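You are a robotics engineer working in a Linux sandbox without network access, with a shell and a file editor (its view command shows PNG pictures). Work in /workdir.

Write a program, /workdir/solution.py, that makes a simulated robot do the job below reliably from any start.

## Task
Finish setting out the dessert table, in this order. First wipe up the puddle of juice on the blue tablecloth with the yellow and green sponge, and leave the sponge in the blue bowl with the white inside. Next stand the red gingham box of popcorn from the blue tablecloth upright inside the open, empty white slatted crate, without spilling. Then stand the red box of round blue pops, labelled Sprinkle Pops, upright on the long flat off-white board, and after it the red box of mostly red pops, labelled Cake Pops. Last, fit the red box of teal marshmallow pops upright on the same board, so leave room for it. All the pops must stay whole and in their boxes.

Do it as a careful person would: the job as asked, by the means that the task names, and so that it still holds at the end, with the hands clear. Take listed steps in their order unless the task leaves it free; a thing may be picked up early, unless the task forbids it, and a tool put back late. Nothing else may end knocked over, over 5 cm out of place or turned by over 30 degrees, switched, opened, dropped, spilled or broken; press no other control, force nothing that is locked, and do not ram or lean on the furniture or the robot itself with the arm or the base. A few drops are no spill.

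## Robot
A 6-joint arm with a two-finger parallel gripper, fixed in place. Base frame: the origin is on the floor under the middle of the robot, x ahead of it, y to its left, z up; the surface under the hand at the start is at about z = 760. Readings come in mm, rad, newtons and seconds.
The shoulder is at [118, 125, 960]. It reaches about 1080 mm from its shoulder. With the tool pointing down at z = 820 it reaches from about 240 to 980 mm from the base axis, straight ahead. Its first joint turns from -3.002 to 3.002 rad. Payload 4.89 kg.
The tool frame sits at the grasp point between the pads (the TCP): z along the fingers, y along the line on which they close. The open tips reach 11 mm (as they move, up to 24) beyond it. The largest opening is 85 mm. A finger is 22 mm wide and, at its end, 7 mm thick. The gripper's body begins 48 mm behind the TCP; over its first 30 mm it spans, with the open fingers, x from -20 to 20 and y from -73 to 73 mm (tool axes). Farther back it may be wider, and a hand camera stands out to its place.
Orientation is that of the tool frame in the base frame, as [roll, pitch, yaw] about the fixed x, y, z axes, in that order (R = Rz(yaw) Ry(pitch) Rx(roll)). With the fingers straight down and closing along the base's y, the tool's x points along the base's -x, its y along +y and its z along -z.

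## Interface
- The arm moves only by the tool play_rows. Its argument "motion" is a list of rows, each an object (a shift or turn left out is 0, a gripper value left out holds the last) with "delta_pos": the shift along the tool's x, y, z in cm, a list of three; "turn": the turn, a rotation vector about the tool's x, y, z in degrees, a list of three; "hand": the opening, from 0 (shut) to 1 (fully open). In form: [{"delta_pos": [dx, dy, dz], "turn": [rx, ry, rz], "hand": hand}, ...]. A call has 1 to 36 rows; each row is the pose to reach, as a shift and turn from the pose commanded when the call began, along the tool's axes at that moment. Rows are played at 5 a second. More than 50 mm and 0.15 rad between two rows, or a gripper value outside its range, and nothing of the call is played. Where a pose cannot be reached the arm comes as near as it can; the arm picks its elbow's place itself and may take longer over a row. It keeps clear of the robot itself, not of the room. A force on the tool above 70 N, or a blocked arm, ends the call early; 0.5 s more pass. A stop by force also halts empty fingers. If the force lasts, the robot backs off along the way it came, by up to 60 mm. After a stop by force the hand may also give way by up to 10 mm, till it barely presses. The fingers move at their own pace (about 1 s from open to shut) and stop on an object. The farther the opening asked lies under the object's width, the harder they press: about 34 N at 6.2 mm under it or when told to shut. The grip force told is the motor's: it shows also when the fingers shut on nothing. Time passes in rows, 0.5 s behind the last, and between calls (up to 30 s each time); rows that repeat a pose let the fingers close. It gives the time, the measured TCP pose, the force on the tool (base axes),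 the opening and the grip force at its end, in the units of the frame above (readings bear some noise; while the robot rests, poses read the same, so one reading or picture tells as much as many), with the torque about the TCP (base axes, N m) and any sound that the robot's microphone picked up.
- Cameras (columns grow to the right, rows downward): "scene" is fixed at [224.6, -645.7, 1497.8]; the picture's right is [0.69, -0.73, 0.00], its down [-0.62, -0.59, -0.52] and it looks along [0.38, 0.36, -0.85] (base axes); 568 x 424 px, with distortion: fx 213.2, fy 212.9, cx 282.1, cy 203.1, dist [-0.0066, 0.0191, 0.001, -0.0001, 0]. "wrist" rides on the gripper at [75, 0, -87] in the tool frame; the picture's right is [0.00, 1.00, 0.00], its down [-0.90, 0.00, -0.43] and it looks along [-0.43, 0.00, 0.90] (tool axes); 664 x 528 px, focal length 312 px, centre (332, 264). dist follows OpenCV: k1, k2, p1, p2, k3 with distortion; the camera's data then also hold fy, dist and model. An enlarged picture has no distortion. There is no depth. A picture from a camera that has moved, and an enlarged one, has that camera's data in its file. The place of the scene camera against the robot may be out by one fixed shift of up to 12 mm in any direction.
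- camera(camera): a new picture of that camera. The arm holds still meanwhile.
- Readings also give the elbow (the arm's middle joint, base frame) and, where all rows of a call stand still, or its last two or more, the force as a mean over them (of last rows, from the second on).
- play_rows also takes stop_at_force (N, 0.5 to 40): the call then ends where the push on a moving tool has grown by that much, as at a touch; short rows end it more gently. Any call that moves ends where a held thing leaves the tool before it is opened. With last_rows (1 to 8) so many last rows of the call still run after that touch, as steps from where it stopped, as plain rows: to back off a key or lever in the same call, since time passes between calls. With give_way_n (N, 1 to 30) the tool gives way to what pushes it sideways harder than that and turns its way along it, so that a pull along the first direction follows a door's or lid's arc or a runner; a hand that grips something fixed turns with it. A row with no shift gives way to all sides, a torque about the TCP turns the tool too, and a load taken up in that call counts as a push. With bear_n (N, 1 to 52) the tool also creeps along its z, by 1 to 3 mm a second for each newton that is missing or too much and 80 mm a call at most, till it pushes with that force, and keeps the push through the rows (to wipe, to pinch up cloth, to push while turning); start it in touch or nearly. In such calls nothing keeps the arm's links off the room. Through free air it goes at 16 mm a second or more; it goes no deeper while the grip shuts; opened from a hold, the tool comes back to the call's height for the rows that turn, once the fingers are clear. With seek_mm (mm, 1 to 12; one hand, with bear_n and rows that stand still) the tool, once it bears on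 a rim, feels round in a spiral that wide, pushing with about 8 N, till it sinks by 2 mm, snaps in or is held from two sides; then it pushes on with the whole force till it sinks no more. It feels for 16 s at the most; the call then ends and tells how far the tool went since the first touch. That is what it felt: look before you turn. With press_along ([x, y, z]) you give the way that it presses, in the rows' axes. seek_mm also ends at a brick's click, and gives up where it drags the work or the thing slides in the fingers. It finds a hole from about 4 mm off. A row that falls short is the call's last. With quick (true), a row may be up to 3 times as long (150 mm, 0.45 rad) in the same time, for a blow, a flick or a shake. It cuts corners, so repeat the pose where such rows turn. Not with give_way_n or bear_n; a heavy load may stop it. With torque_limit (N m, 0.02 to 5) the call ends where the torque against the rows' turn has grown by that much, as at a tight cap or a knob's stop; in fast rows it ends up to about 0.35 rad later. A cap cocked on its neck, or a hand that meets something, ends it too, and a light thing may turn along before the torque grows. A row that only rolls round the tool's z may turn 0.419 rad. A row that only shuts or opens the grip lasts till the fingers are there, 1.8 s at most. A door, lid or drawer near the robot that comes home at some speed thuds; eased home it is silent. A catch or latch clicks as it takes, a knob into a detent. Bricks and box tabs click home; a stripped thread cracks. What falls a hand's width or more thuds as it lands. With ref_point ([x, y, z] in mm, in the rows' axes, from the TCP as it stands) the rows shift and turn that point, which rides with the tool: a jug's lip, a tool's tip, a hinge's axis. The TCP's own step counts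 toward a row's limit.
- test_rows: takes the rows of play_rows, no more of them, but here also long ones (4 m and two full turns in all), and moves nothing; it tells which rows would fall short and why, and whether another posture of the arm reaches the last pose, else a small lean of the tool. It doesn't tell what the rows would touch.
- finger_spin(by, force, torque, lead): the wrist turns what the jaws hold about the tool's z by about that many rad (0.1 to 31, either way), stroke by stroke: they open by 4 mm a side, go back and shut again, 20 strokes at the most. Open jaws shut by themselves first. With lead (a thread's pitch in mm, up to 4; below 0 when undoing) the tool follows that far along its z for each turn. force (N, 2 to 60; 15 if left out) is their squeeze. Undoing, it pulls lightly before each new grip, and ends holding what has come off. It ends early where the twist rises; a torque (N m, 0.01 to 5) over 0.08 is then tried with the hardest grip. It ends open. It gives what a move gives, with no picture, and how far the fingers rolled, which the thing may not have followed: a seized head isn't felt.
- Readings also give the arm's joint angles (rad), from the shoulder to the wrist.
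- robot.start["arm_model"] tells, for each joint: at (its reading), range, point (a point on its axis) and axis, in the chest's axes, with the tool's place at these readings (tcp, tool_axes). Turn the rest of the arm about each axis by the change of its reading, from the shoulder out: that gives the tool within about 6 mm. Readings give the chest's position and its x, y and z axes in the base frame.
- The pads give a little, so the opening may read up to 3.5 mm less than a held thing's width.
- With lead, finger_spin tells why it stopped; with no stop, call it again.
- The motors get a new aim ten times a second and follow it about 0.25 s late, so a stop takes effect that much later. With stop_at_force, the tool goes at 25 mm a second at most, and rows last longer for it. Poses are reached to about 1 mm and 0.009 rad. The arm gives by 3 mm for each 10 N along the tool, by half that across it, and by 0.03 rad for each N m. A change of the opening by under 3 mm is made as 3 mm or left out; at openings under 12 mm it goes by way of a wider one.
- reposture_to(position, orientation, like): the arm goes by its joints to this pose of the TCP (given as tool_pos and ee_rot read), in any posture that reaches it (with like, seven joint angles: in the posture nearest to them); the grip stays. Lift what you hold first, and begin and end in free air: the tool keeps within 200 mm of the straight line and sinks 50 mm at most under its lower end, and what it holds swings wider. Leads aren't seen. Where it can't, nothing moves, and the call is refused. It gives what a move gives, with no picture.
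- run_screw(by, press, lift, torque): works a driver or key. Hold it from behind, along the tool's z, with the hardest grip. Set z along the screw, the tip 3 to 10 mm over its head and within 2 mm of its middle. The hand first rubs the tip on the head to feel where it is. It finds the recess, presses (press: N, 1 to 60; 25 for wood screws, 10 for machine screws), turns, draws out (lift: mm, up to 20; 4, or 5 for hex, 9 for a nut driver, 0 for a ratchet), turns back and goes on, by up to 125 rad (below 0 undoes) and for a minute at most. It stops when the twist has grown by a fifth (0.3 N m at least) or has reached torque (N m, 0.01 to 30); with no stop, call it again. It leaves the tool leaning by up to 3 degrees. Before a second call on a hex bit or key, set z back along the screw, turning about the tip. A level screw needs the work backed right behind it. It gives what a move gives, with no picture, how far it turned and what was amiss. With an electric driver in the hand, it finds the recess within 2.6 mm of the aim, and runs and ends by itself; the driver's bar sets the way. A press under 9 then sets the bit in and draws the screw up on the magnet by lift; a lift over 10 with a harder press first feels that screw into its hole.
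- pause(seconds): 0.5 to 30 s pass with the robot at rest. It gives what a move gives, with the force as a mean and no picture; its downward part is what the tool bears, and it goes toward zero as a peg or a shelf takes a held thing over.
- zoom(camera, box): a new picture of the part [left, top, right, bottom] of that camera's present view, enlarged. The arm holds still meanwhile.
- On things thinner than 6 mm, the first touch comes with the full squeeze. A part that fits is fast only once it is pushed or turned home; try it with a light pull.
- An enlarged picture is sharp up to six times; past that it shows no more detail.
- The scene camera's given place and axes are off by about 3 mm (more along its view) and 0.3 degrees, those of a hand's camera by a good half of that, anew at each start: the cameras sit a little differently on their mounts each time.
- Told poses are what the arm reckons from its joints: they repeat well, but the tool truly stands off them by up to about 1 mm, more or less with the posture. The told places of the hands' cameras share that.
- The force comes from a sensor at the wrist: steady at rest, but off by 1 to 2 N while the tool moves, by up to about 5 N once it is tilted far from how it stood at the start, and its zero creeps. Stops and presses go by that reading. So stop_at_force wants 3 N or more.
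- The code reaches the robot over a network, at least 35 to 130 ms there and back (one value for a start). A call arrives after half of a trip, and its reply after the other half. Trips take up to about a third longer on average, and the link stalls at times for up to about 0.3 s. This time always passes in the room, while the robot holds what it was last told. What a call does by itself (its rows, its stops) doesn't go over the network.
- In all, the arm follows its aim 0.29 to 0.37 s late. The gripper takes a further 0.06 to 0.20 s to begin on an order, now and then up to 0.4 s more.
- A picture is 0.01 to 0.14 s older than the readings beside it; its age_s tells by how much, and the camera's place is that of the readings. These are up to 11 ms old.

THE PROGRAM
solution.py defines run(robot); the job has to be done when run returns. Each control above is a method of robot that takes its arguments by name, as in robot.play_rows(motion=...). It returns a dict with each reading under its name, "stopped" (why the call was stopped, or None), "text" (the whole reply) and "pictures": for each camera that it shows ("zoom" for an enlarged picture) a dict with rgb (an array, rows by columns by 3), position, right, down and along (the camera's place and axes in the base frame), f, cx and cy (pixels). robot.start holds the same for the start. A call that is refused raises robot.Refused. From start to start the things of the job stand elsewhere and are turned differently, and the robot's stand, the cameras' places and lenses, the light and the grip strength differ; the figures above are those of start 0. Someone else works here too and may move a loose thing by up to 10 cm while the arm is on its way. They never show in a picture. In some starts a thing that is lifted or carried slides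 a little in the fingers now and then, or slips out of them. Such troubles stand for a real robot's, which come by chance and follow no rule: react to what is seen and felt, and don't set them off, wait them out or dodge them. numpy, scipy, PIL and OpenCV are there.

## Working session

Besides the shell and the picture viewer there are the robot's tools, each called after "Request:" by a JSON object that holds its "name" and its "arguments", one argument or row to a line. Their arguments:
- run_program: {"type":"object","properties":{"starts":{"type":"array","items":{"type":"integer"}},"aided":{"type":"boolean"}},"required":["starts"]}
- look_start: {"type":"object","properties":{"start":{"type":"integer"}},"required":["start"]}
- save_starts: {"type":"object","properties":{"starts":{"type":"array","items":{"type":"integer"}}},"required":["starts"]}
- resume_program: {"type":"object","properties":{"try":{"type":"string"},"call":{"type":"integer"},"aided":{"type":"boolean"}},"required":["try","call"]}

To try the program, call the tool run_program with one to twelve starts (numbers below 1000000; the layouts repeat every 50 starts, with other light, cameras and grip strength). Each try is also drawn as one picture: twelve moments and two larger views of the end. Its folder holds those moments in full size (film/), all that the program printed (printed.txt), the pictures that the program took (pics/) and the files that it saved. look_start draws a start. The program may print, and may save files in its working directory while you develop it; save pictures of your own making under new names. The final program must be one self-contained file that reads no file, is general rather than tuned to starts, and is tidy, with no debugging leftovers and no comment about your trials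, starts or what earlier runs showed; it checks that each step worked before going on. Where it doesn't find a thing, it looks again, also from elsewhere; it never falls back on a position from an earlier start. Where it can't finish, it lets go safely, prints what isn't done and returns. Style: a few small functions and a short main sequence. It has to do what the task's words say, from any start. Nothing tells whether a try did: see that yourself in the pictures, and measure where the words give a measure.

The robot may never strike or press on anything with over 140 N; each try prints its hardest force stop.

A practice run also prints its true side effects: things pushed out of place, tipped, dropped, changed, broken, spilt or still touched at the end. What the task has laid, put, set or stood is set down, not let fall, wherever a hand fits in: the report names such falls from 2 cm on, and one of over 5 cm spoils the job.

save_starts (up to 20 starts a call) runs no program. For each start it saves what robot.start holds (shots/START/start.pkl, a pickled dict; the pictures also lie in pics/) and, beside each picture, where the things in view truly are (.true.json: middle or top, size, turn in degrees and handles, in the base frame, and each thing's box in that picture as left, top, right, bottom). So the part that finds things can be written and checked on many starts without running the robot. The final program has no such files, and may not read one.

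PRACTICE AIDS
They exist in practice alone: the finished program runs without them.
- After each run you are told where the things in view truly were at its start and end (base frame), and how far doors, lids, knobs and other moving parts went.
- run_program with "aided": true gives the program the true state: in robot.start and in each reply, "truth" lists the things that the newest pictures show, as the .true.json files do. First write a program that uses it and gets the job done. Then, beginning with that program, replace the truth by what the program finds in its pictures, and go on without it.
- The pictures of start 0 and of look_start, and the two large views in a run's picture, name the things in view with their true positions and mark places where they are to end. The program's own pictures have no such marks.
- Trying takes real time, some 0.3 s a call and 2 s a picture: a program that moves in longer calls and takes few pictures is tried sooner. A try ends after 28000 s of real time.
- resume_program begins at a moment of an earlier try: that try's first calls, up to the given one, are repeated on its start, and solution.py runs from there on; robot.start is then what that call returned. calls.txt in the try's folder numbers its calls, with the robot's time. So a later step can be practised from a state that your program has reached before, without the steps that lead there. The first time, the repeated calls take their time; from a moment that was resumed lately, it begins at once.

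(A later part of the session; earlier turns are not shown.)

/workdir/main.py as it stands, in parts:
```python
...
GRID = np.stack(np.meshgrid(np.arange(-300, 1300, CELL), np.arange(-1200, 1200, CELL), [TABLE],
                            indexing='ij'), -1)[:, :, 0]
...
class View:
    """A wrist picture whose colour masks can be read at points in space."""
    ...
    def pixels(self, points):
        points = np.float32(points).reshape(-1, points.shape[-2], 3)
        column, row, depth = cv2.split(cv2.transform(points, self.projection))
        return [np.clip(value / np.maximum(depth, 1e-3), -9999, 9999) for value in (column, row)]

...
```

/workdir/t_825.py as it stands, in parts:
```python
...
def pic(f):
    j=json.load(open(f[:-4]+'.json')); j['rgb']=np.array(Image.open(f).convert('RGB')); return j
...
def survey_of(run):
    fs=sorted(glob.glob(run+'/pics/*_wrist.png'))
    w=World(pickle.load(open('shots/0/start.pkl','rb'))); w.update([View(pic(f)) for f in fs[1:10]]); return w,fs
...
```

View /tmp/s1.png

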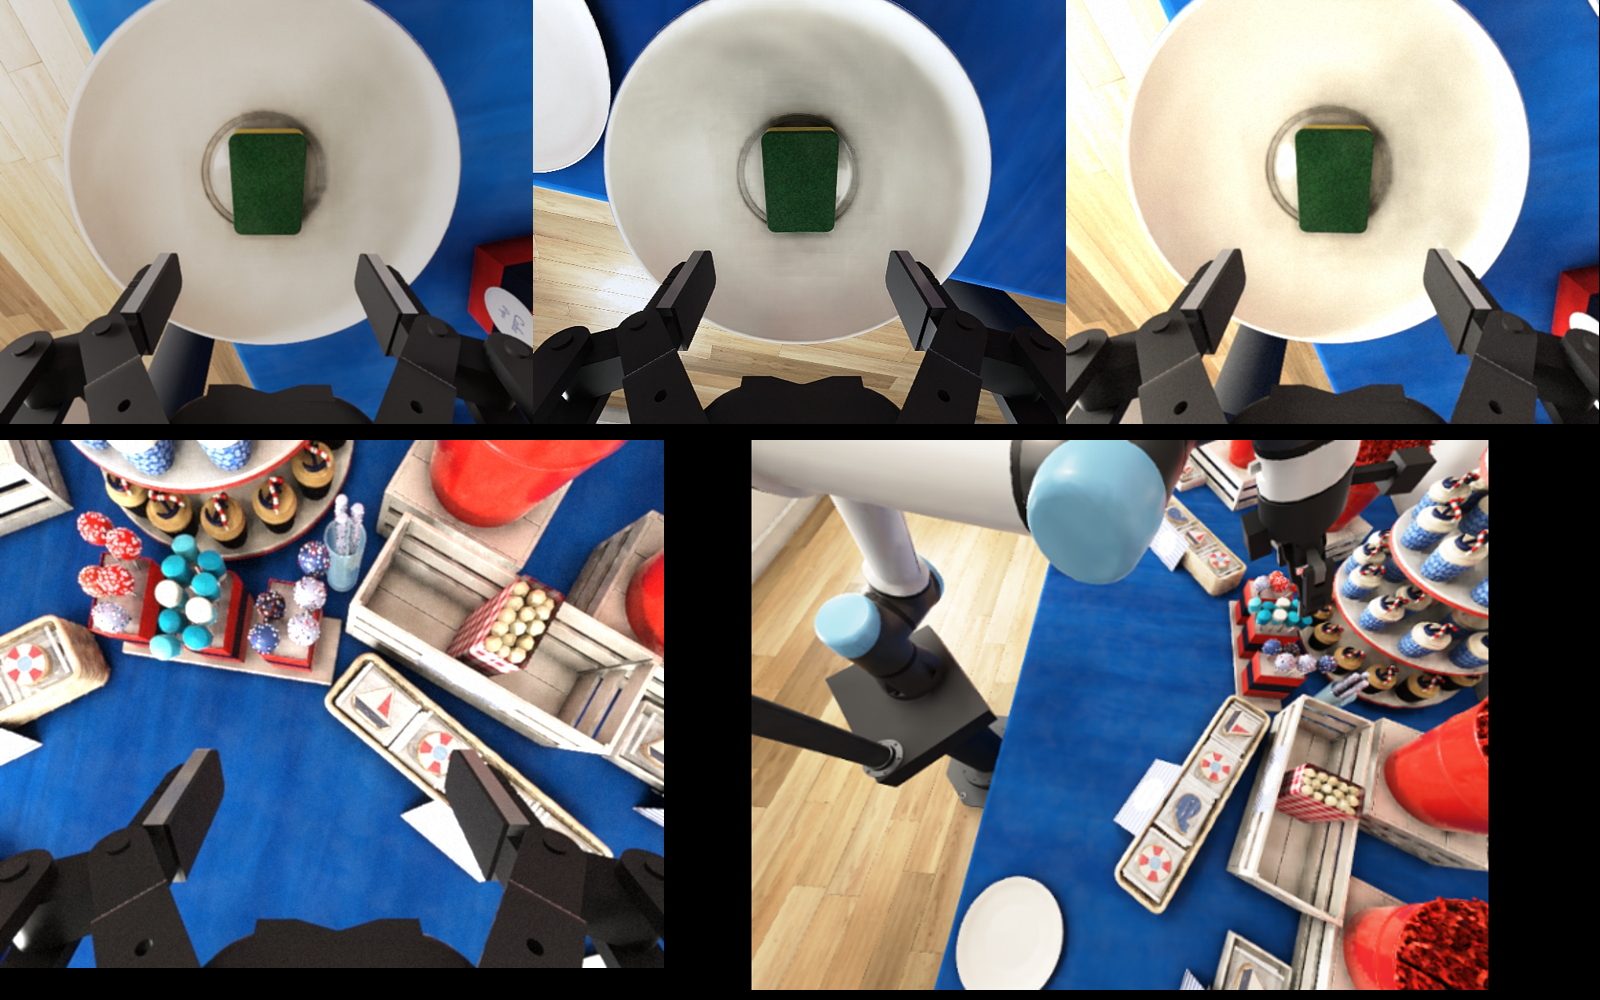

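Request:
{"name": "run_program", "arguments": {
  "starts": [955,956,957,958,959,960,961,962,963,964,965,966]
}}

```text
start 955: the program ran to its end; ended at 444 s after 198 calls; force stops 0; side effects: none; picture: runs/052_start955/film.png
truly, at the start (base frame, mm): sponge middle [262.0, -352.0, 776.0]; spare bowl top [648.0, 88.0, 768.0], turned -45.0 degrees; gingham popcorn box middle [108.0, -439.0, 842.0], turned -60.0 degrees; sprinkle pop box middle [651.0, -368.0, 816.0], turned -135.0 degrees; long white board middle [874.0, -482.0, 764.0], turned -135.0 degrees; cake pop box middle [743.0, -205.0, 816.0], turned -135.0 degrees; marshmallow pop box middle [438.0, -368.0, 816.0], turned -135.0 degrees; marshmallow pop middle [439.0, -389.0, 868.0], turned -135.0 degrees; marshmallow pop middle [423.0, -405.0, 865.0], turned -136.0 degrees; marshmallow pop middle [394.0, -392.0, 864.0], turned -134.0 degrees; marshmallow pop middle [426.0, -359.0, 865.0], turned -135.0 degrees; marshmallow pop middle [455.0, -373.0, 866.0], turned -135.0 degrees; marshmallow pop middle [411.0, -375.0, 859.0], turned -134.0 degrees; marshmallow pop middle [443.0, -343.0, 864.0], turned -135.0 degrees; marshmallow pop middle [471.0, -356.0, 862.0], turned -134.0 degrees; marshmallow pop middle [460.0, -327.0, 859.0], turned -136.0 degrees
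truly, at the end (base frame, mm): sponge middle [645.0, 81.0, 785.0]; gingham popcorn box middle [608.0, -792.0, 848.0], turned 113.0 degrees; sprinkle pop box middle [791.0, -564.0, 825.0], turned 134.0 degrees; long white board middle [874.0, -482.0, 764.0], turned -135.0 degrees; cake pop box middle [957.0, -398.0, 825.0], turned 134.0 degrees; marshmallow pop box middle [873.0, -481.0, 825.0], turned 134.0 degrees; blue sprinkle cake pop middle [762.0, -568.0, 882.0], turned 134.0 degrees; blue sprinkle cake pop middle [784.0, -591.0, 883.0], turned 134.0 degrees; blue sprinkle cake pop middle [781.0, -534.0, 873.0], turned 135.0 degrees; blue sprinkle cake pop middle [805.0, -612.0, 884.0], turned 135.0 degrees; chocolate cake pop middle [804.0, -558.0, 869.0], turned 134.0 degrees; marshmallow pop middle [836.0, -465.0, 874.0], turned 133.0 degrees; marshmallow pop middle [851.0, -481.0, 877.0], turned 135.0 degrees; marshmallow pop middle [867.0, -498.0, 874.0], turned 134.0 degrees; marshmallow pop middle [849.0, -436.0, 873.0], turned 135.0 degrees; wrapped sailboat biscuit middle [631.0, -609.0, 831.0], turned -168.0 degrees
truly, parts that move: right large pinwheel vanes turns from 0 (shut) to 360 (open) degrees: -0 at the start, -0 to -0 on the way, -0 at the end
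The dessert table is set out.

start 956: the program ran to its end; ended at 416 s after 189 calls; force stops 0; side effects: none; picture: runs/052_start956/film.png
truly, at the start (base frame, mm): sponge middle [407.0, -337.0, 776.0]; gingham popcorn box middle [286.0, -472.0, 842.0], turned -139.0 degrees; sprinkle pop box middle [615.0, -474.0, 816.0], turned -135.0 degrees; long white board middle [839.0, -588.0, 764.0], turned -135.0 degrees; cake pop box middle [707.0, -311.0, 816.0], turned -135.0 degrees; marshmallow pop box middle [403.0, -474.0, 816.0], turned -135.0 degrees; marshmallow pop middle [407.0, -449.0, 864.0], turned -135.0 degrees; marshmallow pop middle [391.0, -465.0, 865.0], turned -135.0 degrees; marshmallow pop middle [425.0, -433.0, 859.0], turned -136.0 degrees; marshmallow pop middle [376.0, -481.0, 859.0], turned -134.0 degrees; marshmallow pop middle [359.0, -498.0, 864.0], turned -134.0 degrees; marshmallow pop middle [420.0, -479.0, 866.0], turned -135.0 degrees; marshmallow pop middle [404.0, -495.0, 868.0], turned -135.0 degrees; marshmallow pop middle [436.0, -462.0, 862.0], turned -134.0 degrees; marshmallow pop middle [388.0, -511.0, 865.0], turned -136.0 degrees; blue sprinkle cake pop middle [585.0, -483.0, 864.0], turned -134.0 degrees
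truly, at the end (base frame, mm): sponge middle [683.0, -8.0, 784.0]; gingham popcorn box middle [572.0, -897.0, 848.0], turned 113.0 degrees; sprinkle pop box middle [755.0, -672.0, 825.0], turned 134.0 degrees; long white board middle [839.0, -588.0, 764.0], turned -135.0 degrees; cake pop box middle [923.0, -505.0, 825.0], turned 136.0 degrees; marshmallow pop box middle [839.0, -589.0, 825.0], turned 135.0 degrees; blue sprinkle cake pop middle [726.0, -675.0, 882.0], turned 133.0 degrees; blue sprinkle cake pop middle [746.0, -641.0, 873.0], turned 135.0 degrees; blue sprinkle cake pop middle [748.0, -698.0, 883.0], turned 134.0 degrees; marshmallow pop middle [802.0, -574.0, 874.0], turned 134.0 degrees; chocolate cake pop middle [768.0, -665.0, 869.0], turned 134.0 degrees; blue sprinkle cake pop middle [769.0, -720.0, 884.0], turned 135.0 degrees; marshmallow pop middle [818.0, -590.0, 877.0], turned 135.0 degrees; marshmallow pop middle [815.0, -544.0, 873.0], turned 136.0 degrees; marshmallow pop middle [834.0, -606.0, 874.0], turned 135.0 degrees; marshmallow pop middle [831.0, -562.0, 868.0], turned 136.0 degrees
The dessert table is set out.

start 957: the program ran to its end; ended at 451 s after 193 calls; force stops 0; side effects: none; picture: runs/052_start957/film.png
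truly, at the start (base frame, mm): sponge middle [269.0, -288.0, 776.0]; spare bowl top [721.0, 28.0, 768.0], turned -135.0 degrees; gingham popcorn box middle [79.0, -472.0, 842.0], turned 12.0 degrees; sprinkle pop box middle [651.0, -438.0, 816.0], turned -135.0 degrees; long white board middle [874.0, -553.0, 764.0], turned -135.0 degrees; cake pop box middle [742.0, -276.0, 816.0], turned -135.0 degrees; marshmallow pop box middle [438.0, -438.0, 816.0], turned -135.0 degrees; marshmallow pop middle [394.0, -463.0, 864.0], turned -134.0 degrees; marshmallow pop middle [423.0, -475.0, 865.0], turned -136.0 degrees; marshmallow pop middle [411.0, -446.0, 859.0], turned -134.0 degrees; marshmallow pop middle [439.0, -460.0, 868.0], turned -135.0 degrees; marshmallow pop middle [426.0, -430.0, 865.0], turned -135.0 degrees; marshmallow pop middle [455.0, -444.0, 866.0], turned -135.0 degrees; marshmallow pop middle [443.0, -414.0, 864.0], turned -135.0 degrees; marshmallow pop middle [471.0, -427.0, 862.0], turned -134.0 degrees; wrapped lifebuoy biscuit middle [288.0, -764.0, 831.0], turned -164.0 degrees
truly, at the end (base frame, mm): sponge middle [718.0, 29.0, 784.0]; gingham popcorn box middle [611.0, -862.0, 848.0], turned 113.0 degrees; sprinkle pop box middle [788.0, -635.0, 825.0], turned 135.0 degrees; long white board middle [874.0, -553.0, 764.0], turned -135.0 degrees; cake pop box middle [956.0, -468.0, 825.0], turned 134.0 degrees; marshmallow pop box middle [871.0, -552.0, 825.0], turned 135.0 degrees; blue sprinkle cake pop middle [760.0, -639.0, 882.0], turned 134.0 degrees; blue sprinkle cake pop middle [779.0, -605.0, 873.0], turned 141.0 degrees; blue sprinkle cake pop middle [782.0, -662.0, 883.0], turned 135.0 degrees; marshmallow pop middle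 [834.0, -536.0, 874.0], turned 134.0 degrees; blue sprinkle cake pop middle [803.0, -683.0, 884.0], turned 136.0 degrees; chocolate cake pop middle [802.0, -629.0, 869.0], turned 135.0 degrees; marshmallow pop middle [849.0, -552.0, 877.0], turned 135.0 degrees; marshmallow pop middle [847.0, -507.0, 873.0], turned 136.0 degrees; marshmallow pop middle [866.0, -568.0, 874.0], turned 135.0 degrees; wrapped sailboat biscuit middle [631.0, -680.0, 831.0], turned -168.0 degrees
The dessert table is set out.

start 958: the program ran to its end; ended at 416 s after 185 calls; force stops 0; side effects: none; picture: runs/052_start958/film.png
truly, at the start (base frame, mm): sponge middle [272.0, -265.0, 776.0]; spare bowl top [583.0, -3.0, 768.0], turned -135.0 degrees; gingham popcorn box middle [28.0, -471.0, 842.0], turned -129.0 degrees; sprinkle pop box middle [580.0, -438.0, 816.0], turned -135.0 degrees; long white board middle [803.0, -553.0, 764.0], turned -135.0 degrees; cake pop box middle [672.0, -276.0, 816.0], turned -135.0 degrees; marshmallow pop box middle [368.0, -438.0, 816.0], turned -135.0 degrees; marshmallow pop middle [372.0, -414.0, 864.0], turned -135.0 degrees; marshmallow pop middle [385.0, -444.0, 866.0], turned -135.0 degrees; marshmallow pop middle [369.0, -460.0, 868.0], turned -135.0 degrees; marshmallow pop middle [356.0, -430.0, 865.0], turned -135.0 degrees; marshmallow pop middle [401.0, -427.0, 862.0], turned -134.0 degrees; marshmallow pop middle [389.0, -397.0, 859.0], turned -136.0 degrees; marshmallow pop middle [353.0, -475.0, 865.0], turned -136.0 degrees; marshmallow pop middle [341.0, -446.0, 859.0], turned -134.0 degrees; marshmallow pop middle [323.0, -463.0, 864.0], turned -134.0 degrees
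truly, at the end (base frame, mm): sponge middle [585.0, -8.0, 784.0]; gingham popcorn box middle [542.0, -863.0, 848.0], turned -66.0 degrees; sprinkle pop box middle [721.0, -635.0, 825.0], turned 135.0 degrees; long white board middle [803.0, -553.0, 764.0], turned -135.0 degrees; cake pop box middle [890.0, -470.0, 825.0], turned 135.0 degrees; marshmallow pop box middle [806.0, -553.0, 825.0], turned 134.0 degrees; blue sprinkle cake pop middle [693.0, -639.0, 882.0], turned 134.0 degrees; blue sprinkle cake pop middle [715.0, -661.0, 883.0], turned 135.0 degrees; blue sprinkle cake pop middle [711.0, -606.0, 873.0], turned 135.0 degrees; blue sprinkle cake pop middle [736.0, -683.0, 884.0], turned 136.0 degrees; chocolate cake pop middle [734.0, -629.0, 869.0], turned 135.0 degrees; marshmallow pop middle [769.0, -537.0, 874.0], turned 134.0 degrees; marshmallow pop middle [784.0, -554.0, 877.0], turned 135.0 degrees; marshmallow pop middle [782.0, -508.0, 873.0], turned 135.0 degrees; marshmallow pop middle [800.0, -570.0, 874.0], turned 134.0 degrees; marshmallow pop middle [799.0, -526.0, 868.0], turned 135.0 degrees
truly, parts that move: right medium pinwheel vanes turns from 0 (shut) to 360 (open) degrees: 0 at the start, 0 to 0 on the way, 0 at the end
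The dessert table is set out.

start 959: the program ran to its end; ended at 437 s after 186 calls; force stops 0; side effects: none; picture: runs/052_start959/film.png
truly, at the start (base frame, mm): sponge middle [274.0, -392.0, 776.0]; spare bowl top [658.0, 91.0, 768.0], turned -142.0 degrees; gingham popcorn box middle [180.0, -455.0, 842.0], turned -46.0 degrees; right popcorn crate top [577.0, -832.0, 766.0], turned -157.0 degrees; sprinkle pop box middle [615.0, -403.0, 816.0], turned -135.0 degrees; long white board middle [839.0, -517.0, 764.0], turned -135.0 degrees; cake pop box middle [707.0, -240.0, 816.0], turned -135.0 degrees; marshmallow pop box middle [403.0, -403.0, 816.0], turned -135.0 degrees; marshmallow pop middle [425.0, -362.0, 859.0], turned -136.0 degrees; red cake pop middle [700.0, -227.0, 855.0], turned -135.0 degrees; marshmallow pop middle [407.0, -378.0, 864.0], turned -135.0 degrees; red cake pop middle [730.0, -197.0, 861.0], turned -136.0 degrees; blue sprinkle cake pop middle [697.0, -274.0, 863.0], turned -136.0 degrees; marshmallow pop middle [436.0, -392.0, 862.0], turned -134.0 degrees; red cake pop middle [722.0, -249.0, 864.0], turned -135.0 degrees; marshmallow pop middle [391.0, -395.0, 865.0], turned -135.0 degrees
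truly, at the end (base frame, mm): gingham popcorn box middle [573.0, -830.0, 848.0], turned 114.0 degrees; sprinkle pop box middle [754.0, -600.0, 825.0], turned 134.0 degrees; long white board middle [839.0, -517.0, 764.0], turned -135.0 degrees; cake pop box middle [919.0, -431.0, 825.0], turned 135.0 degrees; marshmallow pop box middle [836.0, -515.0, 825.0], turned 135.0 degrees; blue sprinkle cake pop middle [725.0, -604.0, 882.0], turned 134.0 degrees; blue sprinkle cake pop middle [747.0, -627.0, 883.0], turned 134.0 degrees; blue sprinkle cake pop middle [744.0, -570.0, 873.0], turned 139.0 degrees; blue sprinkle cake pop middle [768.0, -649.0, 884.0], turned 135.0 degrees; chocolate cake pop middle [767.0, -594.0, 869.0], turned 134.0 degrees; marshmallow pop middle [799.0, -500.0, 874.0], turned 135.0 degrees; marshmallow pop middle [814.0, -516.0, 877.0], turned 136.0 degrees; marshmallow pop middle [831.0, -532.0, 874.0], turned 136.0 degrees; marshmallow pop middle [811.0, -471.0, 873.0], turned 136.0 degrees; wrapped sailboat biscuit middle [595.0, -645.0, 831.0], turned -168.0 degrees; marshmallow pop middle [828.0, -488.0, 868.0], turned 136.0 degrees
truly, parts that move: right medium pinwheel vanes turns from 0 (shut) to 360 (open) degrees: 0 at the start, 0 to 0 on the way, 0 at the end
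The dessert table is set out.

start 960: the program ran to its end; ended at 443 s after 193 calls; force stops 0; side effects: none; picture: runs/052_start960/film.png
truly, at the start (base frame, mm): sponge middle [330.0, -153.0, 776.0]; spare bowl top [686.0, 64.0, 768.0], turned -135.0 degrees; gingham popcorn box middle [172.0, -422.0, 842.0], turned -141.0 degrees; sprinkle pop box middle [615.0, -403.0, 816.0], turned -135.0 degrees; long white board middle [839.0, -517.0, 764.0], turned -135.0 degrees; cake pop box middle [707.0, -240.0, 816.0], turned -135.0 degrees; marshmallow pop box middle [403.0, -403.0, 816.0], turned -135.0 degrees; red cake pop middle [730.0, -197.0, 861.0], turned -136.0 degrees; red cake pop middle [700.0, -227.0, 855.0], turned -135.0 degrees; serving bowl middle [686.0, 64.0, 810.0], turned -135.0 degrees; red cake pop middle [747.0, -224.0, 862.0], turned -134.0 degrees; red cake pop middle [722.0, -249.0, 864.0], turned -135.0 degrees; blue sprinkle cake pop middle [697.0, -274.0, 863.0], turned -136.0 degrees
truly, at the end (base frame, mm): sponge middle [682.0, 64.0, 784.0]; gingham popcorn box middle [577.0, -834.0, 848.0], turned -67.0 degrees; sprinkle pop box middle [758.0, -597.0, 825.0], turned 134.0 degrees; long white board middle [839.0, -517.0, 764.0], turned -135.0 degrees; cake pop box middle [924.0, -429.0, 825.0], turned 135.0 degrees; marshmallow pop box middle [840.0, -512.0, 825.0], turned 135.0 degrees; blue sprinkle cake pop middle [729.0, -601.0, 882.0], turned 134.0 degrees; blue sprinkle cake pop middle [751.0, -624.0, 883.0], turned 135.0 degrees; blue sprinkle cake pop middle [749.0, -567.0, 873.0], turned 139.0 degrees; blue sprinkle cake pop middle [773.0, -646.0, 884.0], turned 135.0 degrees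; chocolate cake pop middle [771.0, -591.0, 869.0], turned 134.0 degrees; marshmallow pop middle [803.0, -497.0, 874.0], turned 134.0 degrees; marshmallow pop middle [818.0, -513.0, 877.0], turned 135.0 degrees; marshmallow pop middle [835.0, -529.0, 875.0], turned 135.0 degrees; marshmallow pop middle [816.0, -468.0, 873.0], turned 136.0 degrees; wrapped sailboat biscuit middle [595.0, -645.0, 831.0], turned -168.0 degrees
truly, parts that move: right medium pinwheel vanes turns from 0 (shut) to 360 (open) degrees: 0 at the start, 0 to 0 on the way, 0 at the end
The dessert table is set out.

start 961: the program ran to its end; ended at 463 s after 209 calls; force stops 0; side effects: none; picture: runs/052_start961/film.png
truly, at the start (base frame, mm): sponge middle [267.0, -280.0, 776.0]; spare bowl top [711.0, 140.0, 768.0], turned 128.0 degrees; gingham popcorn box middle [228.0, -518.0, 842.0], turned 175.0 degrees; right popcorn crate top [576.0, -833.0, 766.0], turned -157.0 degrees; sprinkle pop box middle [615.0, -403.0, 816.0], turned -135.0 degrees; long white board middle [839.0, -518.0, 764.0], turned -135.0 degrees; cake pop box middle [707.0, -240.0, 816.0], turned -135.0 degrees; marshmallow pop box middle [403.0, -403.0, 816.0], turned -135.0 degrees; marshmallow pop middle [425.0, -362.0, 859.0], turned -136.0 degrees; blue sprinkle cake pop middle [697.0, -274.0, 863.0], turned -136.0 degrees; red cake pop middle [700.0, -227.0, 855.0], turned -135.0 degrees; marshmallow pop middle [407.0, -378.0, 864.0], turned -135.0 degrees; marshmallow pop middle [436.0, -392.0, 862.0], turned -134.0 degrees; red cake pop middle [721.0, -250.0, 864.0], turned -135.0 degrees; chocolate cake pop middle [609.0, -390.0, 860.0], turned -135.0 degrees;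 blue sprinkle cake pop middle [663.0, -388.0, 875.0], turned -134.0 degrees
truly, at the end (base frame, mm): sponge middle [712.0, 136.0, 784.0]; gingham popcorn box middle [580.0, -833.0, 848.0], turned -66.0 degrees; sprinkle pop box middle [755.0, -604.0, 825.0], turned 135.0 degrees; long white board middle [839.0, -518.0, 764.0], turned -135.0 degrees; cake pop box middle [924.0, -437.0, 825.0], turned 135.0 degrees; marshmallow pop box middle [840.0, -520.0, 825.0], turned 135.0 degrees; blue sprinkle cake pop middle [726.0, -608.0, 882.0], turned 139.0 degrees; blue sprinkle cake pop middle [749.0, -630.0, 883.0], turned 139.0 degrees; blue sprinkle cake pop middle [745.0, -574.0, 873.0], turned 138.0 degrees; blue sprinkle cake pop middle [771.0, -651.0, 884.0], turned 147.0 degrees; chocolate cake pop middle [769.0, -597.0, 869.0], turned 135.0 degrees; marshmallow pop middle [803.0, -505.0, 874.0], turned 135.0 degrees; marshmallow pop middle [818.0, -521.0, 877.0], turned 136.0 degrees; marshmallow pop middle [815.0, -476.0, 873.0], turned 136.0 degrees; marshmallow pop middle [834.0, -537.0, 874.0], turned 136.0 degrees; wrapped sailboat biscuit middle [595.0, -645.0, 831.0], turned -168.0 degrees
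truly, parts that move: right medium pinwheel vanes turns from 0 (shut) to 360 (open) degrees: 0 at the start, 0 to 0 on the way, 0 at the end
The dessert table is set out.

start 962: the program ran to its end; ended at 419 s after 191 calls; force stops 0; side effects: none; picture: runs/052_start962/film.png
truly, at the start (base frame, mm): sponge middle [331.0, -252.0, 776.0]; spare bowl top [618.0, -28.0, 768.0], turned -44.0 degrees; gingham popcorn box middle [183.0, -561.0, 842.0], turned -2.0 degrees; sprinkle pop box middle [651.0, -438.0, 816.0], turned -135.0 degrees; long white board middle [874.0, -553.0, 764.0], turned -135.0 degrees; cake pop box middle [743.0, -276.0, 816.0], turned -135.0 degrees; marshmallow pop box middle [439.0, -438.0, 816.0], turned -135.0 degrees; marshmallow pop middle [460.0, -397.0, 859.0], turned -136.0 degrees; marshmallow pop middle [443.0, -414.0, 864.0], turned -135.0 degrees; marshmallow pop middle [472.0, -427.0, 862.0], turned -134.0 degrees; marshmallow pop middle [426.0, -430.0, 865.0], turned -135.0 degrees; serving bowl middle [618.0, -28.0, 810.0], turned -44.0 degrees; marshmallow pop middle [455.0, -444.0, 866.0], turned -135.0 degrees; red cake pop middle [736.0, -263.0, 855.0], turned -135.0 degrees; blue sprinkle cake pop middle [732.0, -310.0, 863.0], turned -136.0 degrees; marshmallow pop middle [411.0, -446.0, 859.0], turned -134.0 degrees
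truly, at the end (base frame, mm): sponge middle [617.0, -32.0, 784.0]; gingham popcorn box middle [613.0, -864.0, 848.0], turned 114.0 degrees; sprinkle pop box middle [791.0, -633.0, 825.0], turned 134.0 degrees; long white board middle [874.0, -553.0, 764.0], turned -135.0 degrees; cake pop box middle [957.0, -466.0, 825.0], turned 136.0 degrees; marshmallow pop box middle [873.0, -547.0, 825.0], turned 136.0 degrees; blue sprinkle cake pop middle [762.0, -637.0, 882.0], turned 134.0 degrees; blue sprinkle cake pop middle [782.0, -603.0, 873.0], turned 136.0 degrees; blue sprinkle cake pop middle [784.0, -660.0, 883.0], turned 134.0 degrees; marshmallow pop middle [836.0, -532.0, 874.0], turned 135.0 degrees; blue sprinkle cake pop middle [806.0, -681.0, 884.0], turned 135.0 degrees; chocolate cake pop middle [804.0, -627.0, 869.0], turned 134.0 degrees; marshmallow pop middle [851.0, -548.0, 877.0], turned 137.0 degrees; marshmallow pop middle [847.0, -503.0, 873.0], turned 135.0 degrees; marshmallow pop middle [868.0, -564.0, 874.0], turned 136.0 degrees; wrapped sailboat biscuit middle [631.0, -680.0, 831.0], turned -168.0 degrees
truly, parts that move: right medium pinwheel vanes turns from 0 (shut) to 360 (open) degrees: 0 at the start, 0 to 0 on the way, 0 at the end
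The dessert table is set out.

start 963: the program ran to its end; ended at 402 s after 182 calls; force stops 0; side effects: none; picture: runs/052_start963/film.png
truly, at the start (base frame, mm): sponge middle [303.0, -246.0, 776.0]; gingham popcorn box middle [212.0, -502.0, 842.0], turned 34.0 degrees; sprinkle pop box middle [651.0, -368.0, 816.0], turned -135.0 degrees; long white board middle [874.0, -482.0, 764.0], turned -135.0 degrees; cake pop box middle [743.0, -205.0, 816.0], turned -135.0 degrees; marshmallow pop box middle [438.0, -368.0, 816.0], turned -135.0 degrees; marshmallow pop middle [439.0, -389.0, 868.0], turned -135.0 degrees; marshmallow pop middle [426.0, -359.0, 865.0], turned -135.0 degrees; marshmallow pop middle [455.0, -373.0, 866.0], turned -135.0 degrees; marshmallow pop middle [423.0, -405.0, 865.0], turned -136.0 degrees; marshmallow pop middle [443.0, -343.0, 864.0], turned -135.0 degrees; marshmallow pop middle [394.0, -392.0, 864.0], turned -134.0 degrees; marshmallow pop middle [411.0, -375.0, 859.0], turned -134.0 degrees; marshmallow pop middle [471.0, -356.0, 862.0], turned -134.0 degrees; marshmallow pop middle [460.0, -327.0, 859.0], turned -136.0 degrees; blue sprinkle cake pop middle [621.0, -377.0, 864.0], turned -134.0 degrees
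truly, at the end (base frame, mm): sponge middle [722.0, 100.0, 784.0]; gingham popcorn box middle [610.0, -797.0, 848.0], turned 115.0 degrees; sprinkle pop box middle [798.0, -565.0, 825.0], turned 135.0 degrees; long white board middle [874.0, -482.0, 764.0], turned -135.0 degrees; cake pop box middle [967.0, -400.0, 825.0], turned 135.0 degrees; marshmallow pop box middle [882.0, -482.0, 825.0], turned 135.0 degrees; blue sprinkle cake pop middle [769.0, -569.0, 882.0], turned 135.0 degrees; blue sprinkle cake pop middle [791.0, -591.0, 883.0], turned 136.0 degrees; blue sprinkle cake pop middle [788.0, -535.0, 873.0], turned 137.0 degrees; blue sprinkle cake pop middle [813.0, -613.0, 884.0], turned 137.0 degrees; chocolate cake pop middle [811.0, -558.0, 869.0], turned 135.0 degrees; marshmallow pop middle [845.0, -467.0, 874.0], turned 135.0 degrees; marshmallow pop middle [861.0, -483.0, 877.0], turned 136.0 degrees; marshmallow pop middle [877.0, -499.0, 874.0], turned 136.0 degrees; marshmallow pop middle [857.0, -438.0, 873.0], turned 136.0 degrees; wrapped sailboat biscuit middle [631.0, -609.0, 831.0], turned -168.0 degrees
truly, parts that move: right large pinwheel vanes turns from 0 (shut) to 360 (open) degrees: -0 at the start, -0 to -0 on the way, -0 at the end; right medium pinwheel vanes turns from 0 (shut) to 360 (open) degrees: 0 at the start, 0 to 0 on the way, 0 at the end
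The dessert table is set out.

start 964: the program ran to its end; ended at 412 s after 183 calls; force stops 0; side effects: none; picture: runs/052_start964/film.png
truly, at the start (base frame, mm): sponge middle [360.0, -258.0, 776.0]; gingham popcorn box middle [28.0, -476.0, 842.0], turned -25.0 degrees; sprinkle pop box middle [615.0, -403.0, 816.0], turned -135.0 degrees; long white board middle [839.0, -517.0, 764.0], turned -135.0 degrees; cake pop box middle [707.0, -240.0, 816.0], turned -135.0 degrees; marshmallow pop box middle [403.0, -403.0, 816.0], turned -135.0 degrees; marshmallow pop middle [407.0, -378.0, 864.0], turned -135.0 degrees; marshmallow pop middle [391.0, -395.0, 865.0], turned -135.0 degrees; marshmallow pop middle [425.0, -362.0, 859.0], turned -136.0 degrees; marshmallow pop middle [420.0, -408.0, 866.0], turned -135.0 degrees; marshmallow pop middle [404.0, -425.0, 868.0], turned -135.0 degrees; marshmallow pop middle [436.0, -392.0, 862.0], turned -134.0 degrees; marshmallow pop middle [376.0, -411.0, 859.0], turned -134.0 degrees; marshmallow pop middle [359.0, -428.0, 864.0], turned -134.0 degrees; marshmallow pop middle [388.0, -440.0, 865.0], turned -136.0 degrees; blue sprinkle cake pop middle [585.0, -413.0, 864.0], turned -134.0 degrees
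truly, at the end (base frame, mm): sponge middle [676.0, 114.0, 784.0]; gingham popcorn box middle [576.0, -832.0, 848.0], turned 114.0 degrees; sprinkle pop box middle [759.0, -604.0, 825.0], turned 135.0 degrees; long white board middle [839.0, -517.0, 764.0], turned -135.0 degrees; cake pop box middle [924.0, -435.0, 825.0], turned 136.0 degrees; marshmallow pop box middle [842.0, -517.0, 825.0], turned 136.0 degrees; blue sprinkle cake pop middle [731.0, -608.0, 882.0], turned 134.0 degrees; blue sprinkle cake pop middle [753.0, -631.0, 883.0], turned 135.0 degrees; blue sprinkle cake pop middle [750.0, -574.0, 873.0], turned 137.0 degrees; blue sprinkle cake pop middle [774.0, -652.0, 884.0], turned 136.0 degrees; chocolate cake pop middle [773.0, -598.0, 869.0], turned 135.0 degrees; marshmallow pop middle [804.0, -503.0, 874.0], turned 136.0 degrees; marshmallow pop middle [820.0, -519.0, 877.0], turned 137.0 degrees; marshmallow pop middle [816.0, -473.0, 873.0], turned 138.0 degrees; marshmallow pop middle [837.0, -534.0, 875.0], turned 137.0 degrees; wrapped sailboat biscuit middle [595.0, -645.0, 831.0], turned -168.0 degrees
truly, parts that move: right medium pinwheel vanes turns from 0 (shut) to 360 (open) degrees: 0 at the start, 0 to 0 on the way, 0 at the end
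The dessert table is set out.

start 965: the program ran to its end; ended at 422 s after 183 calls; force stops 0; side effects: none; picture: runs/052_start965/film.png
truly, at the start (base frame, mm): sponge middle [513.0, -332.0, 776.0]; spare bowl top [721.0, 28.0, 768.0], turned -135.0 degrees; gingham popcorn box middle [306.0, -398.0, 842.0], turned -51.0 degrees; sprinkle pop box middle [651.0, -438.0, 816.0], turned -135.0 degrees; long white board middle [874.0, -553.0, 764.0], turned -135.0 degrees; cake pop box middle [742.0, -276.0, 816.0], turned -135.0 degrees; marshmallow pop box middle [438.0, -438.0, 816.0], turned -135.0 degrees; marshmallow pop middle [394.0, -463.0, 864.0], turned -134.0 degrees; marshmallow pop middle [426.0, -430.0, 865.0], turned -135.0 degrees; marshmallow pop middle [411.0, -446.0, 859.0], turned -134.0 degrees; marshmallow pop middle [443.0, -414.0, 864.0], turned -135.0 degrees; marshmallow pop middle [439.0, -460.0, 868.0], turned -135.0 degrees; marshmallow pop middle [423.0, -475.0, 865.0], turned -136.0 degrees; marshmallow pop middle [455.0, -444.0, 866.0], turned -135.0 degrees; marshmallow pop middle [460.0, -397.0, 859.0], turned -136.0 degrees; marshmallow pop middle [471.0, -427.0, 862.0], turned -134.0 degrees
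truly, at the end (base frame, mm): sponge middle [720.0, 32.0, 784.0]; spare bowl top [721.0, 28.0, 768.0], turned -135.0 degrees; gingham popcorn box middle [531.0, -905.0, 848.0], turned -66.0 degrees; right popcorn crate top [612.0, -868.0, 766.0], turned -157.0 degrees; sprinkle pop box middle [792.0, -639.0, 825.0], turned 134.0 degrees; long white board middle [874.0, -553.0, 764.0], turned -135.0 degrees; cake pop box middle [960.0, -472.0, 825.0], turned 134.0 degrees; marshmallow pop box middle [876.0, -555.0, 825.0], turned 135.0 degrees; blue sprinkle cake pop middle [764.0, -643.0, 882.0], turned 134.0 degrees; blue sprinkle cake pop middle [783.0, -609.0, 873.0], turned 134.0 degrees; blue sprinkle cake pop middle [785.0, -665.0, 883.0], turned 134.0 degrees; marshmallow pop middle [839.0, -539.0, 874.0], turned 135.0 degrees; blue sprinkle cake pop middle [807.0, -687.0, 884.0], turned 135.0 degrees; chocolate cake pop middle [806.0, -633.0, 869.0], turned 134.0 degrees; marshmallow pop middle [854.0, -555.0, 877.0], turned 136.0 degrees; marshmallow pop middle [851.0, -510.0, 873.0], turned 136.0 degrees
truly, parts that move: right medium pinwheel vanes turns from 0 (shut) to 360 (open) degrees: 0 at the start, 0 to 0 on the way, 0 at the end
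The dessert table is set out.

start 966: the program ran to its end; ended at 445 s after 193 calls; force stops 0; side effects: none; picture: runs/052_start966/film.png
truly, at the start (base frame, mm): sponge middle [383.0, -92.0, 776.0]; spare bowl top [686.0, 64.0, 768.0], turned -135.0 degrees; gingham popcorn box middle [129.0, -353.0, 842.0], turned -51.0 degrees; right popcorn crate top [576.0, -833.0, 766.0], turned -157.0 degrees; sprinkle pop box middle [615.0, -403.0, 816.0], turned -135.0 degrees; long white board middle [839.0, -518.0, 764.0], turned -135.0 degrees; cake pop box middle [707.0, -240.0, 816.0], turned -135.0 degrees; marshmallow pop box middle [403.0, -403.0, 816.0], turned -135.0 degrees; marshmallow pop middle [358.0, -428.0, 864.0], turned -134.0 degrees; marshmallow pop middle [391.0, -395.0, 865.0], turned -135.0 degrees; marshmallow pop middle [376.0, -411.0, 859.0], turned -134.0 degrees; marshmallow pop middle [388.0, -440.0, 865.0], turned -136.0 degrees; marshmallow pop middle [404.0, -425.0, 868.0], turned -135.0 degrees; marshmallow pop middle [407.0, -378.0, 864.0], turned -135.0 degrees; marshmallow pop middle [420.0, -408.0, 866.0], turned -135.0 degrees; marshmallow pop middle [425.0, -362.0, 859.0], turned -136.0 degrees
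truly, at the end (base frame, mm): gingham popcorn box middle [575.0, -831.0, 848.0], turned 114.0 degrees; sprinkle pop box middle [755.0, -600.0, 825.0], turned 135.0 degrees; long white board middle [839.0, -518.0, 764.0], turned -135.0 degrees; cake pop box middle [921.0, -432.0, 825.0], turned 135.0 degrees; marshmallow pop box middle [838.0, -516.0, 825.0], turned 135.0 degrees; blue sprinkle cake pop middle [726.0, -604.0, 882.0], turned 135.0 degrees; blue sprinkle cake pop middle [749.0, -626.0, 883.0], turned 136.0 degrees; blue sprinkle cake pop middle [745.0, -570.0, 873.0], turned 142.0 degrees; blue sprinkle cake pop middle [770.0, -648.0, 884.0], turned 137.0 degrees; chocolate cake pop middle [768.0, -593.0, 869.0], turned 135.0 degrees; marshmallow pop middle [801.0, -501.0, 874.0], turned 135.0 degrees; marshmallow pop middle [816.0, -517.0, 877.0], turned 136.0 degrees; marshmallow pop middle [833.0, -533.0, 874.0], turned 136.0 degrees; marshmallow pop middle [813.0, -472.0, 873.0], turned 137.0 degrees; marshmallow pop middle [830.0, -489.0, 868.0], turned 136.0 degrees; wrapped sailboat biscuit middle [595.0, -645.0, 831.0], turned -168.0 degrees
The dessert table is set out.
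```

```bash
cd /workdir; cat > t_ver.py <<'E'
from t_825 import *
from PIL import ImageDraw
runs=sorted(sum([glob.glob('runs/%s_start*'%r) for r in sys.argv[1:]],[]))
sheet=Image.new('RGB',(1600,135*((len(runs)+3)//4)))
for k,run in enumerate(runs):
    w,fs=survey_of(run)
    b=w.things['bowl'][:3,3]; p=GRID[w.puddle].mean(0)
    vs=[View(pic(f)) for f in fs]
    def at(v,q): return [x.ravel()[0] for x in v.pixels(np.array([q]))]
    def crop(v,q,size):
        c,r=at(v,q); h=312*size/np.linalg.norm(v.position-q)
        return Image.fromarray(v.rgb).crop([int(x) for x in (c-h,r-h,c+h,r+h)]).resize((132,132))
    def sees(v,q,up):
        c,r=at(v,q); d=v.position-q
        return 100<c<560 and 60<r<330 and d[2]/np.linalg.norm(d)>up
    before=[v for v in vs[:10] if sees(v,p,0.7)] or [v for v in vs[:10] if sees(v,p,0.3)]
    after=[v for v in vs[12:40] if sees(v,p,0.85) and 250<v.position[2]-760<400]
    bowl=[v for v in vs[12:] if sees(v,b+(0,0,30),0.6)]
    x,y=k%4*400,k//4*135
    for j,(l,q,s) in enumerate(((before[:1],p,110),(after[-1:],p,110),(bowl[-1:],b+(0,0,30),140))):
        if l: sheet.paste(crop(l[0],q,s),(x+132*j,y))
    ImageDraw.Draw(sheet).text((x+3,y+3),run[-9:],fill='yellow')
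sheet.save('/tmp/s1.png')
E
timeout 560 python t_ver.py 051 052
```

```text
(no output)
```

View /tmp/s1.png

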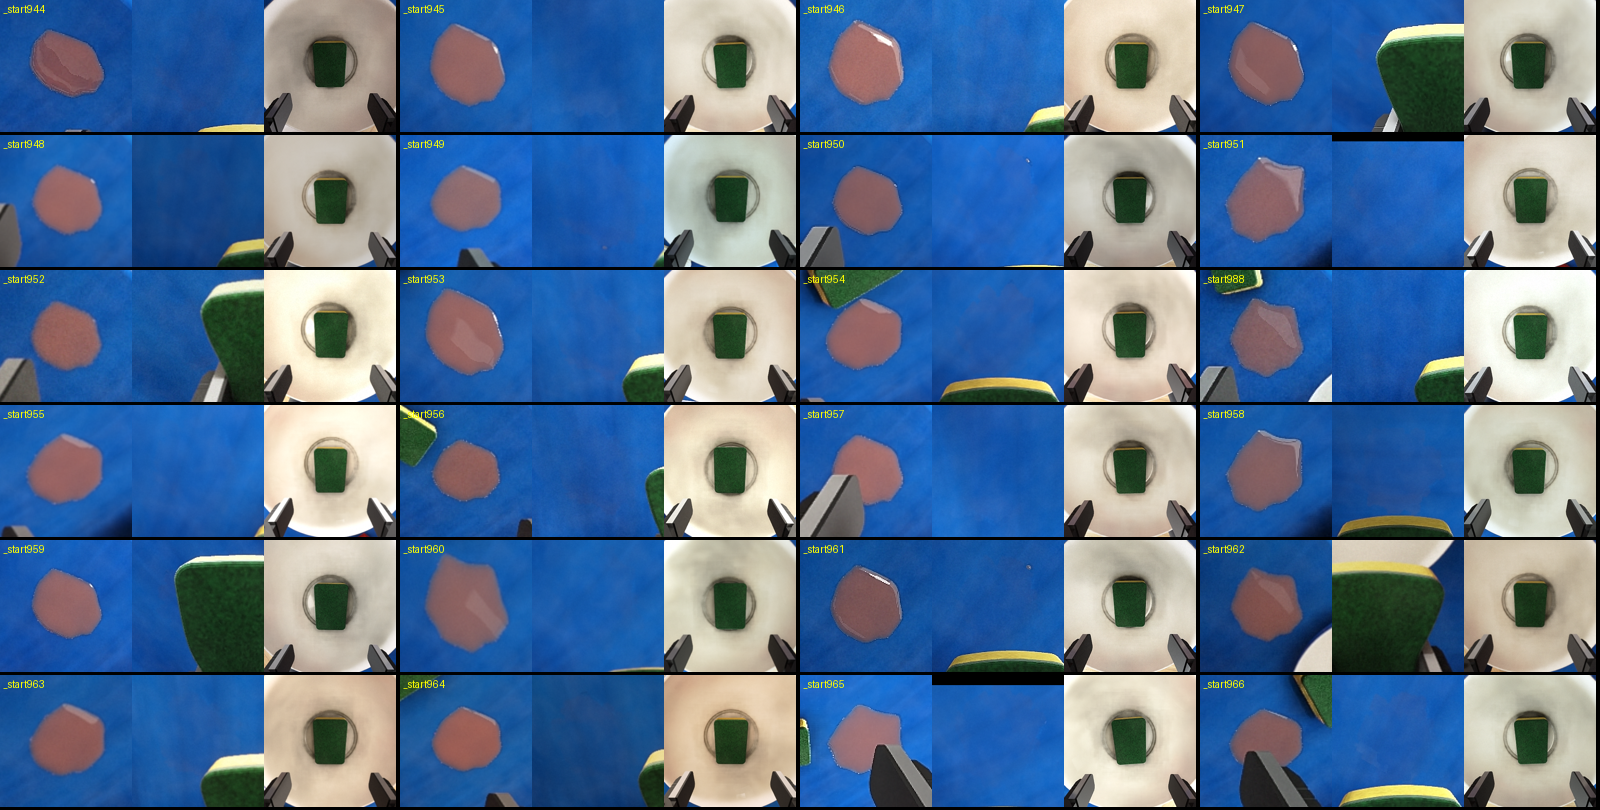

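```bash
cd /workdir; cat > t_ver2.py <<'E'
from t_825 import *
from PIL import ImageDraw
runs=sys.argv[1:]
sheet=Image.new('RGB',(1600,200*((len(runs)+1)//2)))
for k,run in enumerate(runs):
    w,fs=survey_of('runs/'+run)
    p=GRID[w.puddle].mean(0); b=w.things['bowl'][:3,3]+(0,0,30)
    vs=[View(pic(f)) for f in fs]
    def at(v,q): return [x.ravel()[0] for x in v.pixels(np.array([q]))]
    def crop(v,q,size):
        c,r=at(v,q); h=312*size/np.linalg.norm(v.position-q)
        return Image.fromarray(v.rgb).crop([int(x) for x in (c-h,r-h,c+h,r+h)]).resize((196,196))
    def sees(v,q,up,low=330):
        c,r=at(v,q); d=v.position-q
        return 100<c<560 and 60<r<low and d[2]/np.linalg.norm(d)>up
    before=[v for v in vs[:10] if sees(v,p,0.7)] or [v for v in vs[:10] if sees(v,p,0.3)]
    after=[v for v in vs[12:40] if sees(v,p,0.85,200) and 250<v.position[2]-760<400]
    bowl=[v for v in vs[12:] if sees(v,b,0.6)]
    x,y=k%2*800,k//2*200
    for j,(l,q,s) in enumerate(((before[:1],p,110),(after[-2:-1],p,110),(after[-1:],p,110),(bowl[-1:],b,140))):
        if l: sheet.paste(crop(l[0],q,s),(x+198*j,y))
    ImageDraw.Draw(sheet).text((x+3,y+3),run[-8:],fill='yellow')
sheet.save('/tmp/s2.png')
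E
python t_ver2.py 051_start947 051_start952 052_start959 052_start962
```

```text
(no output)
```

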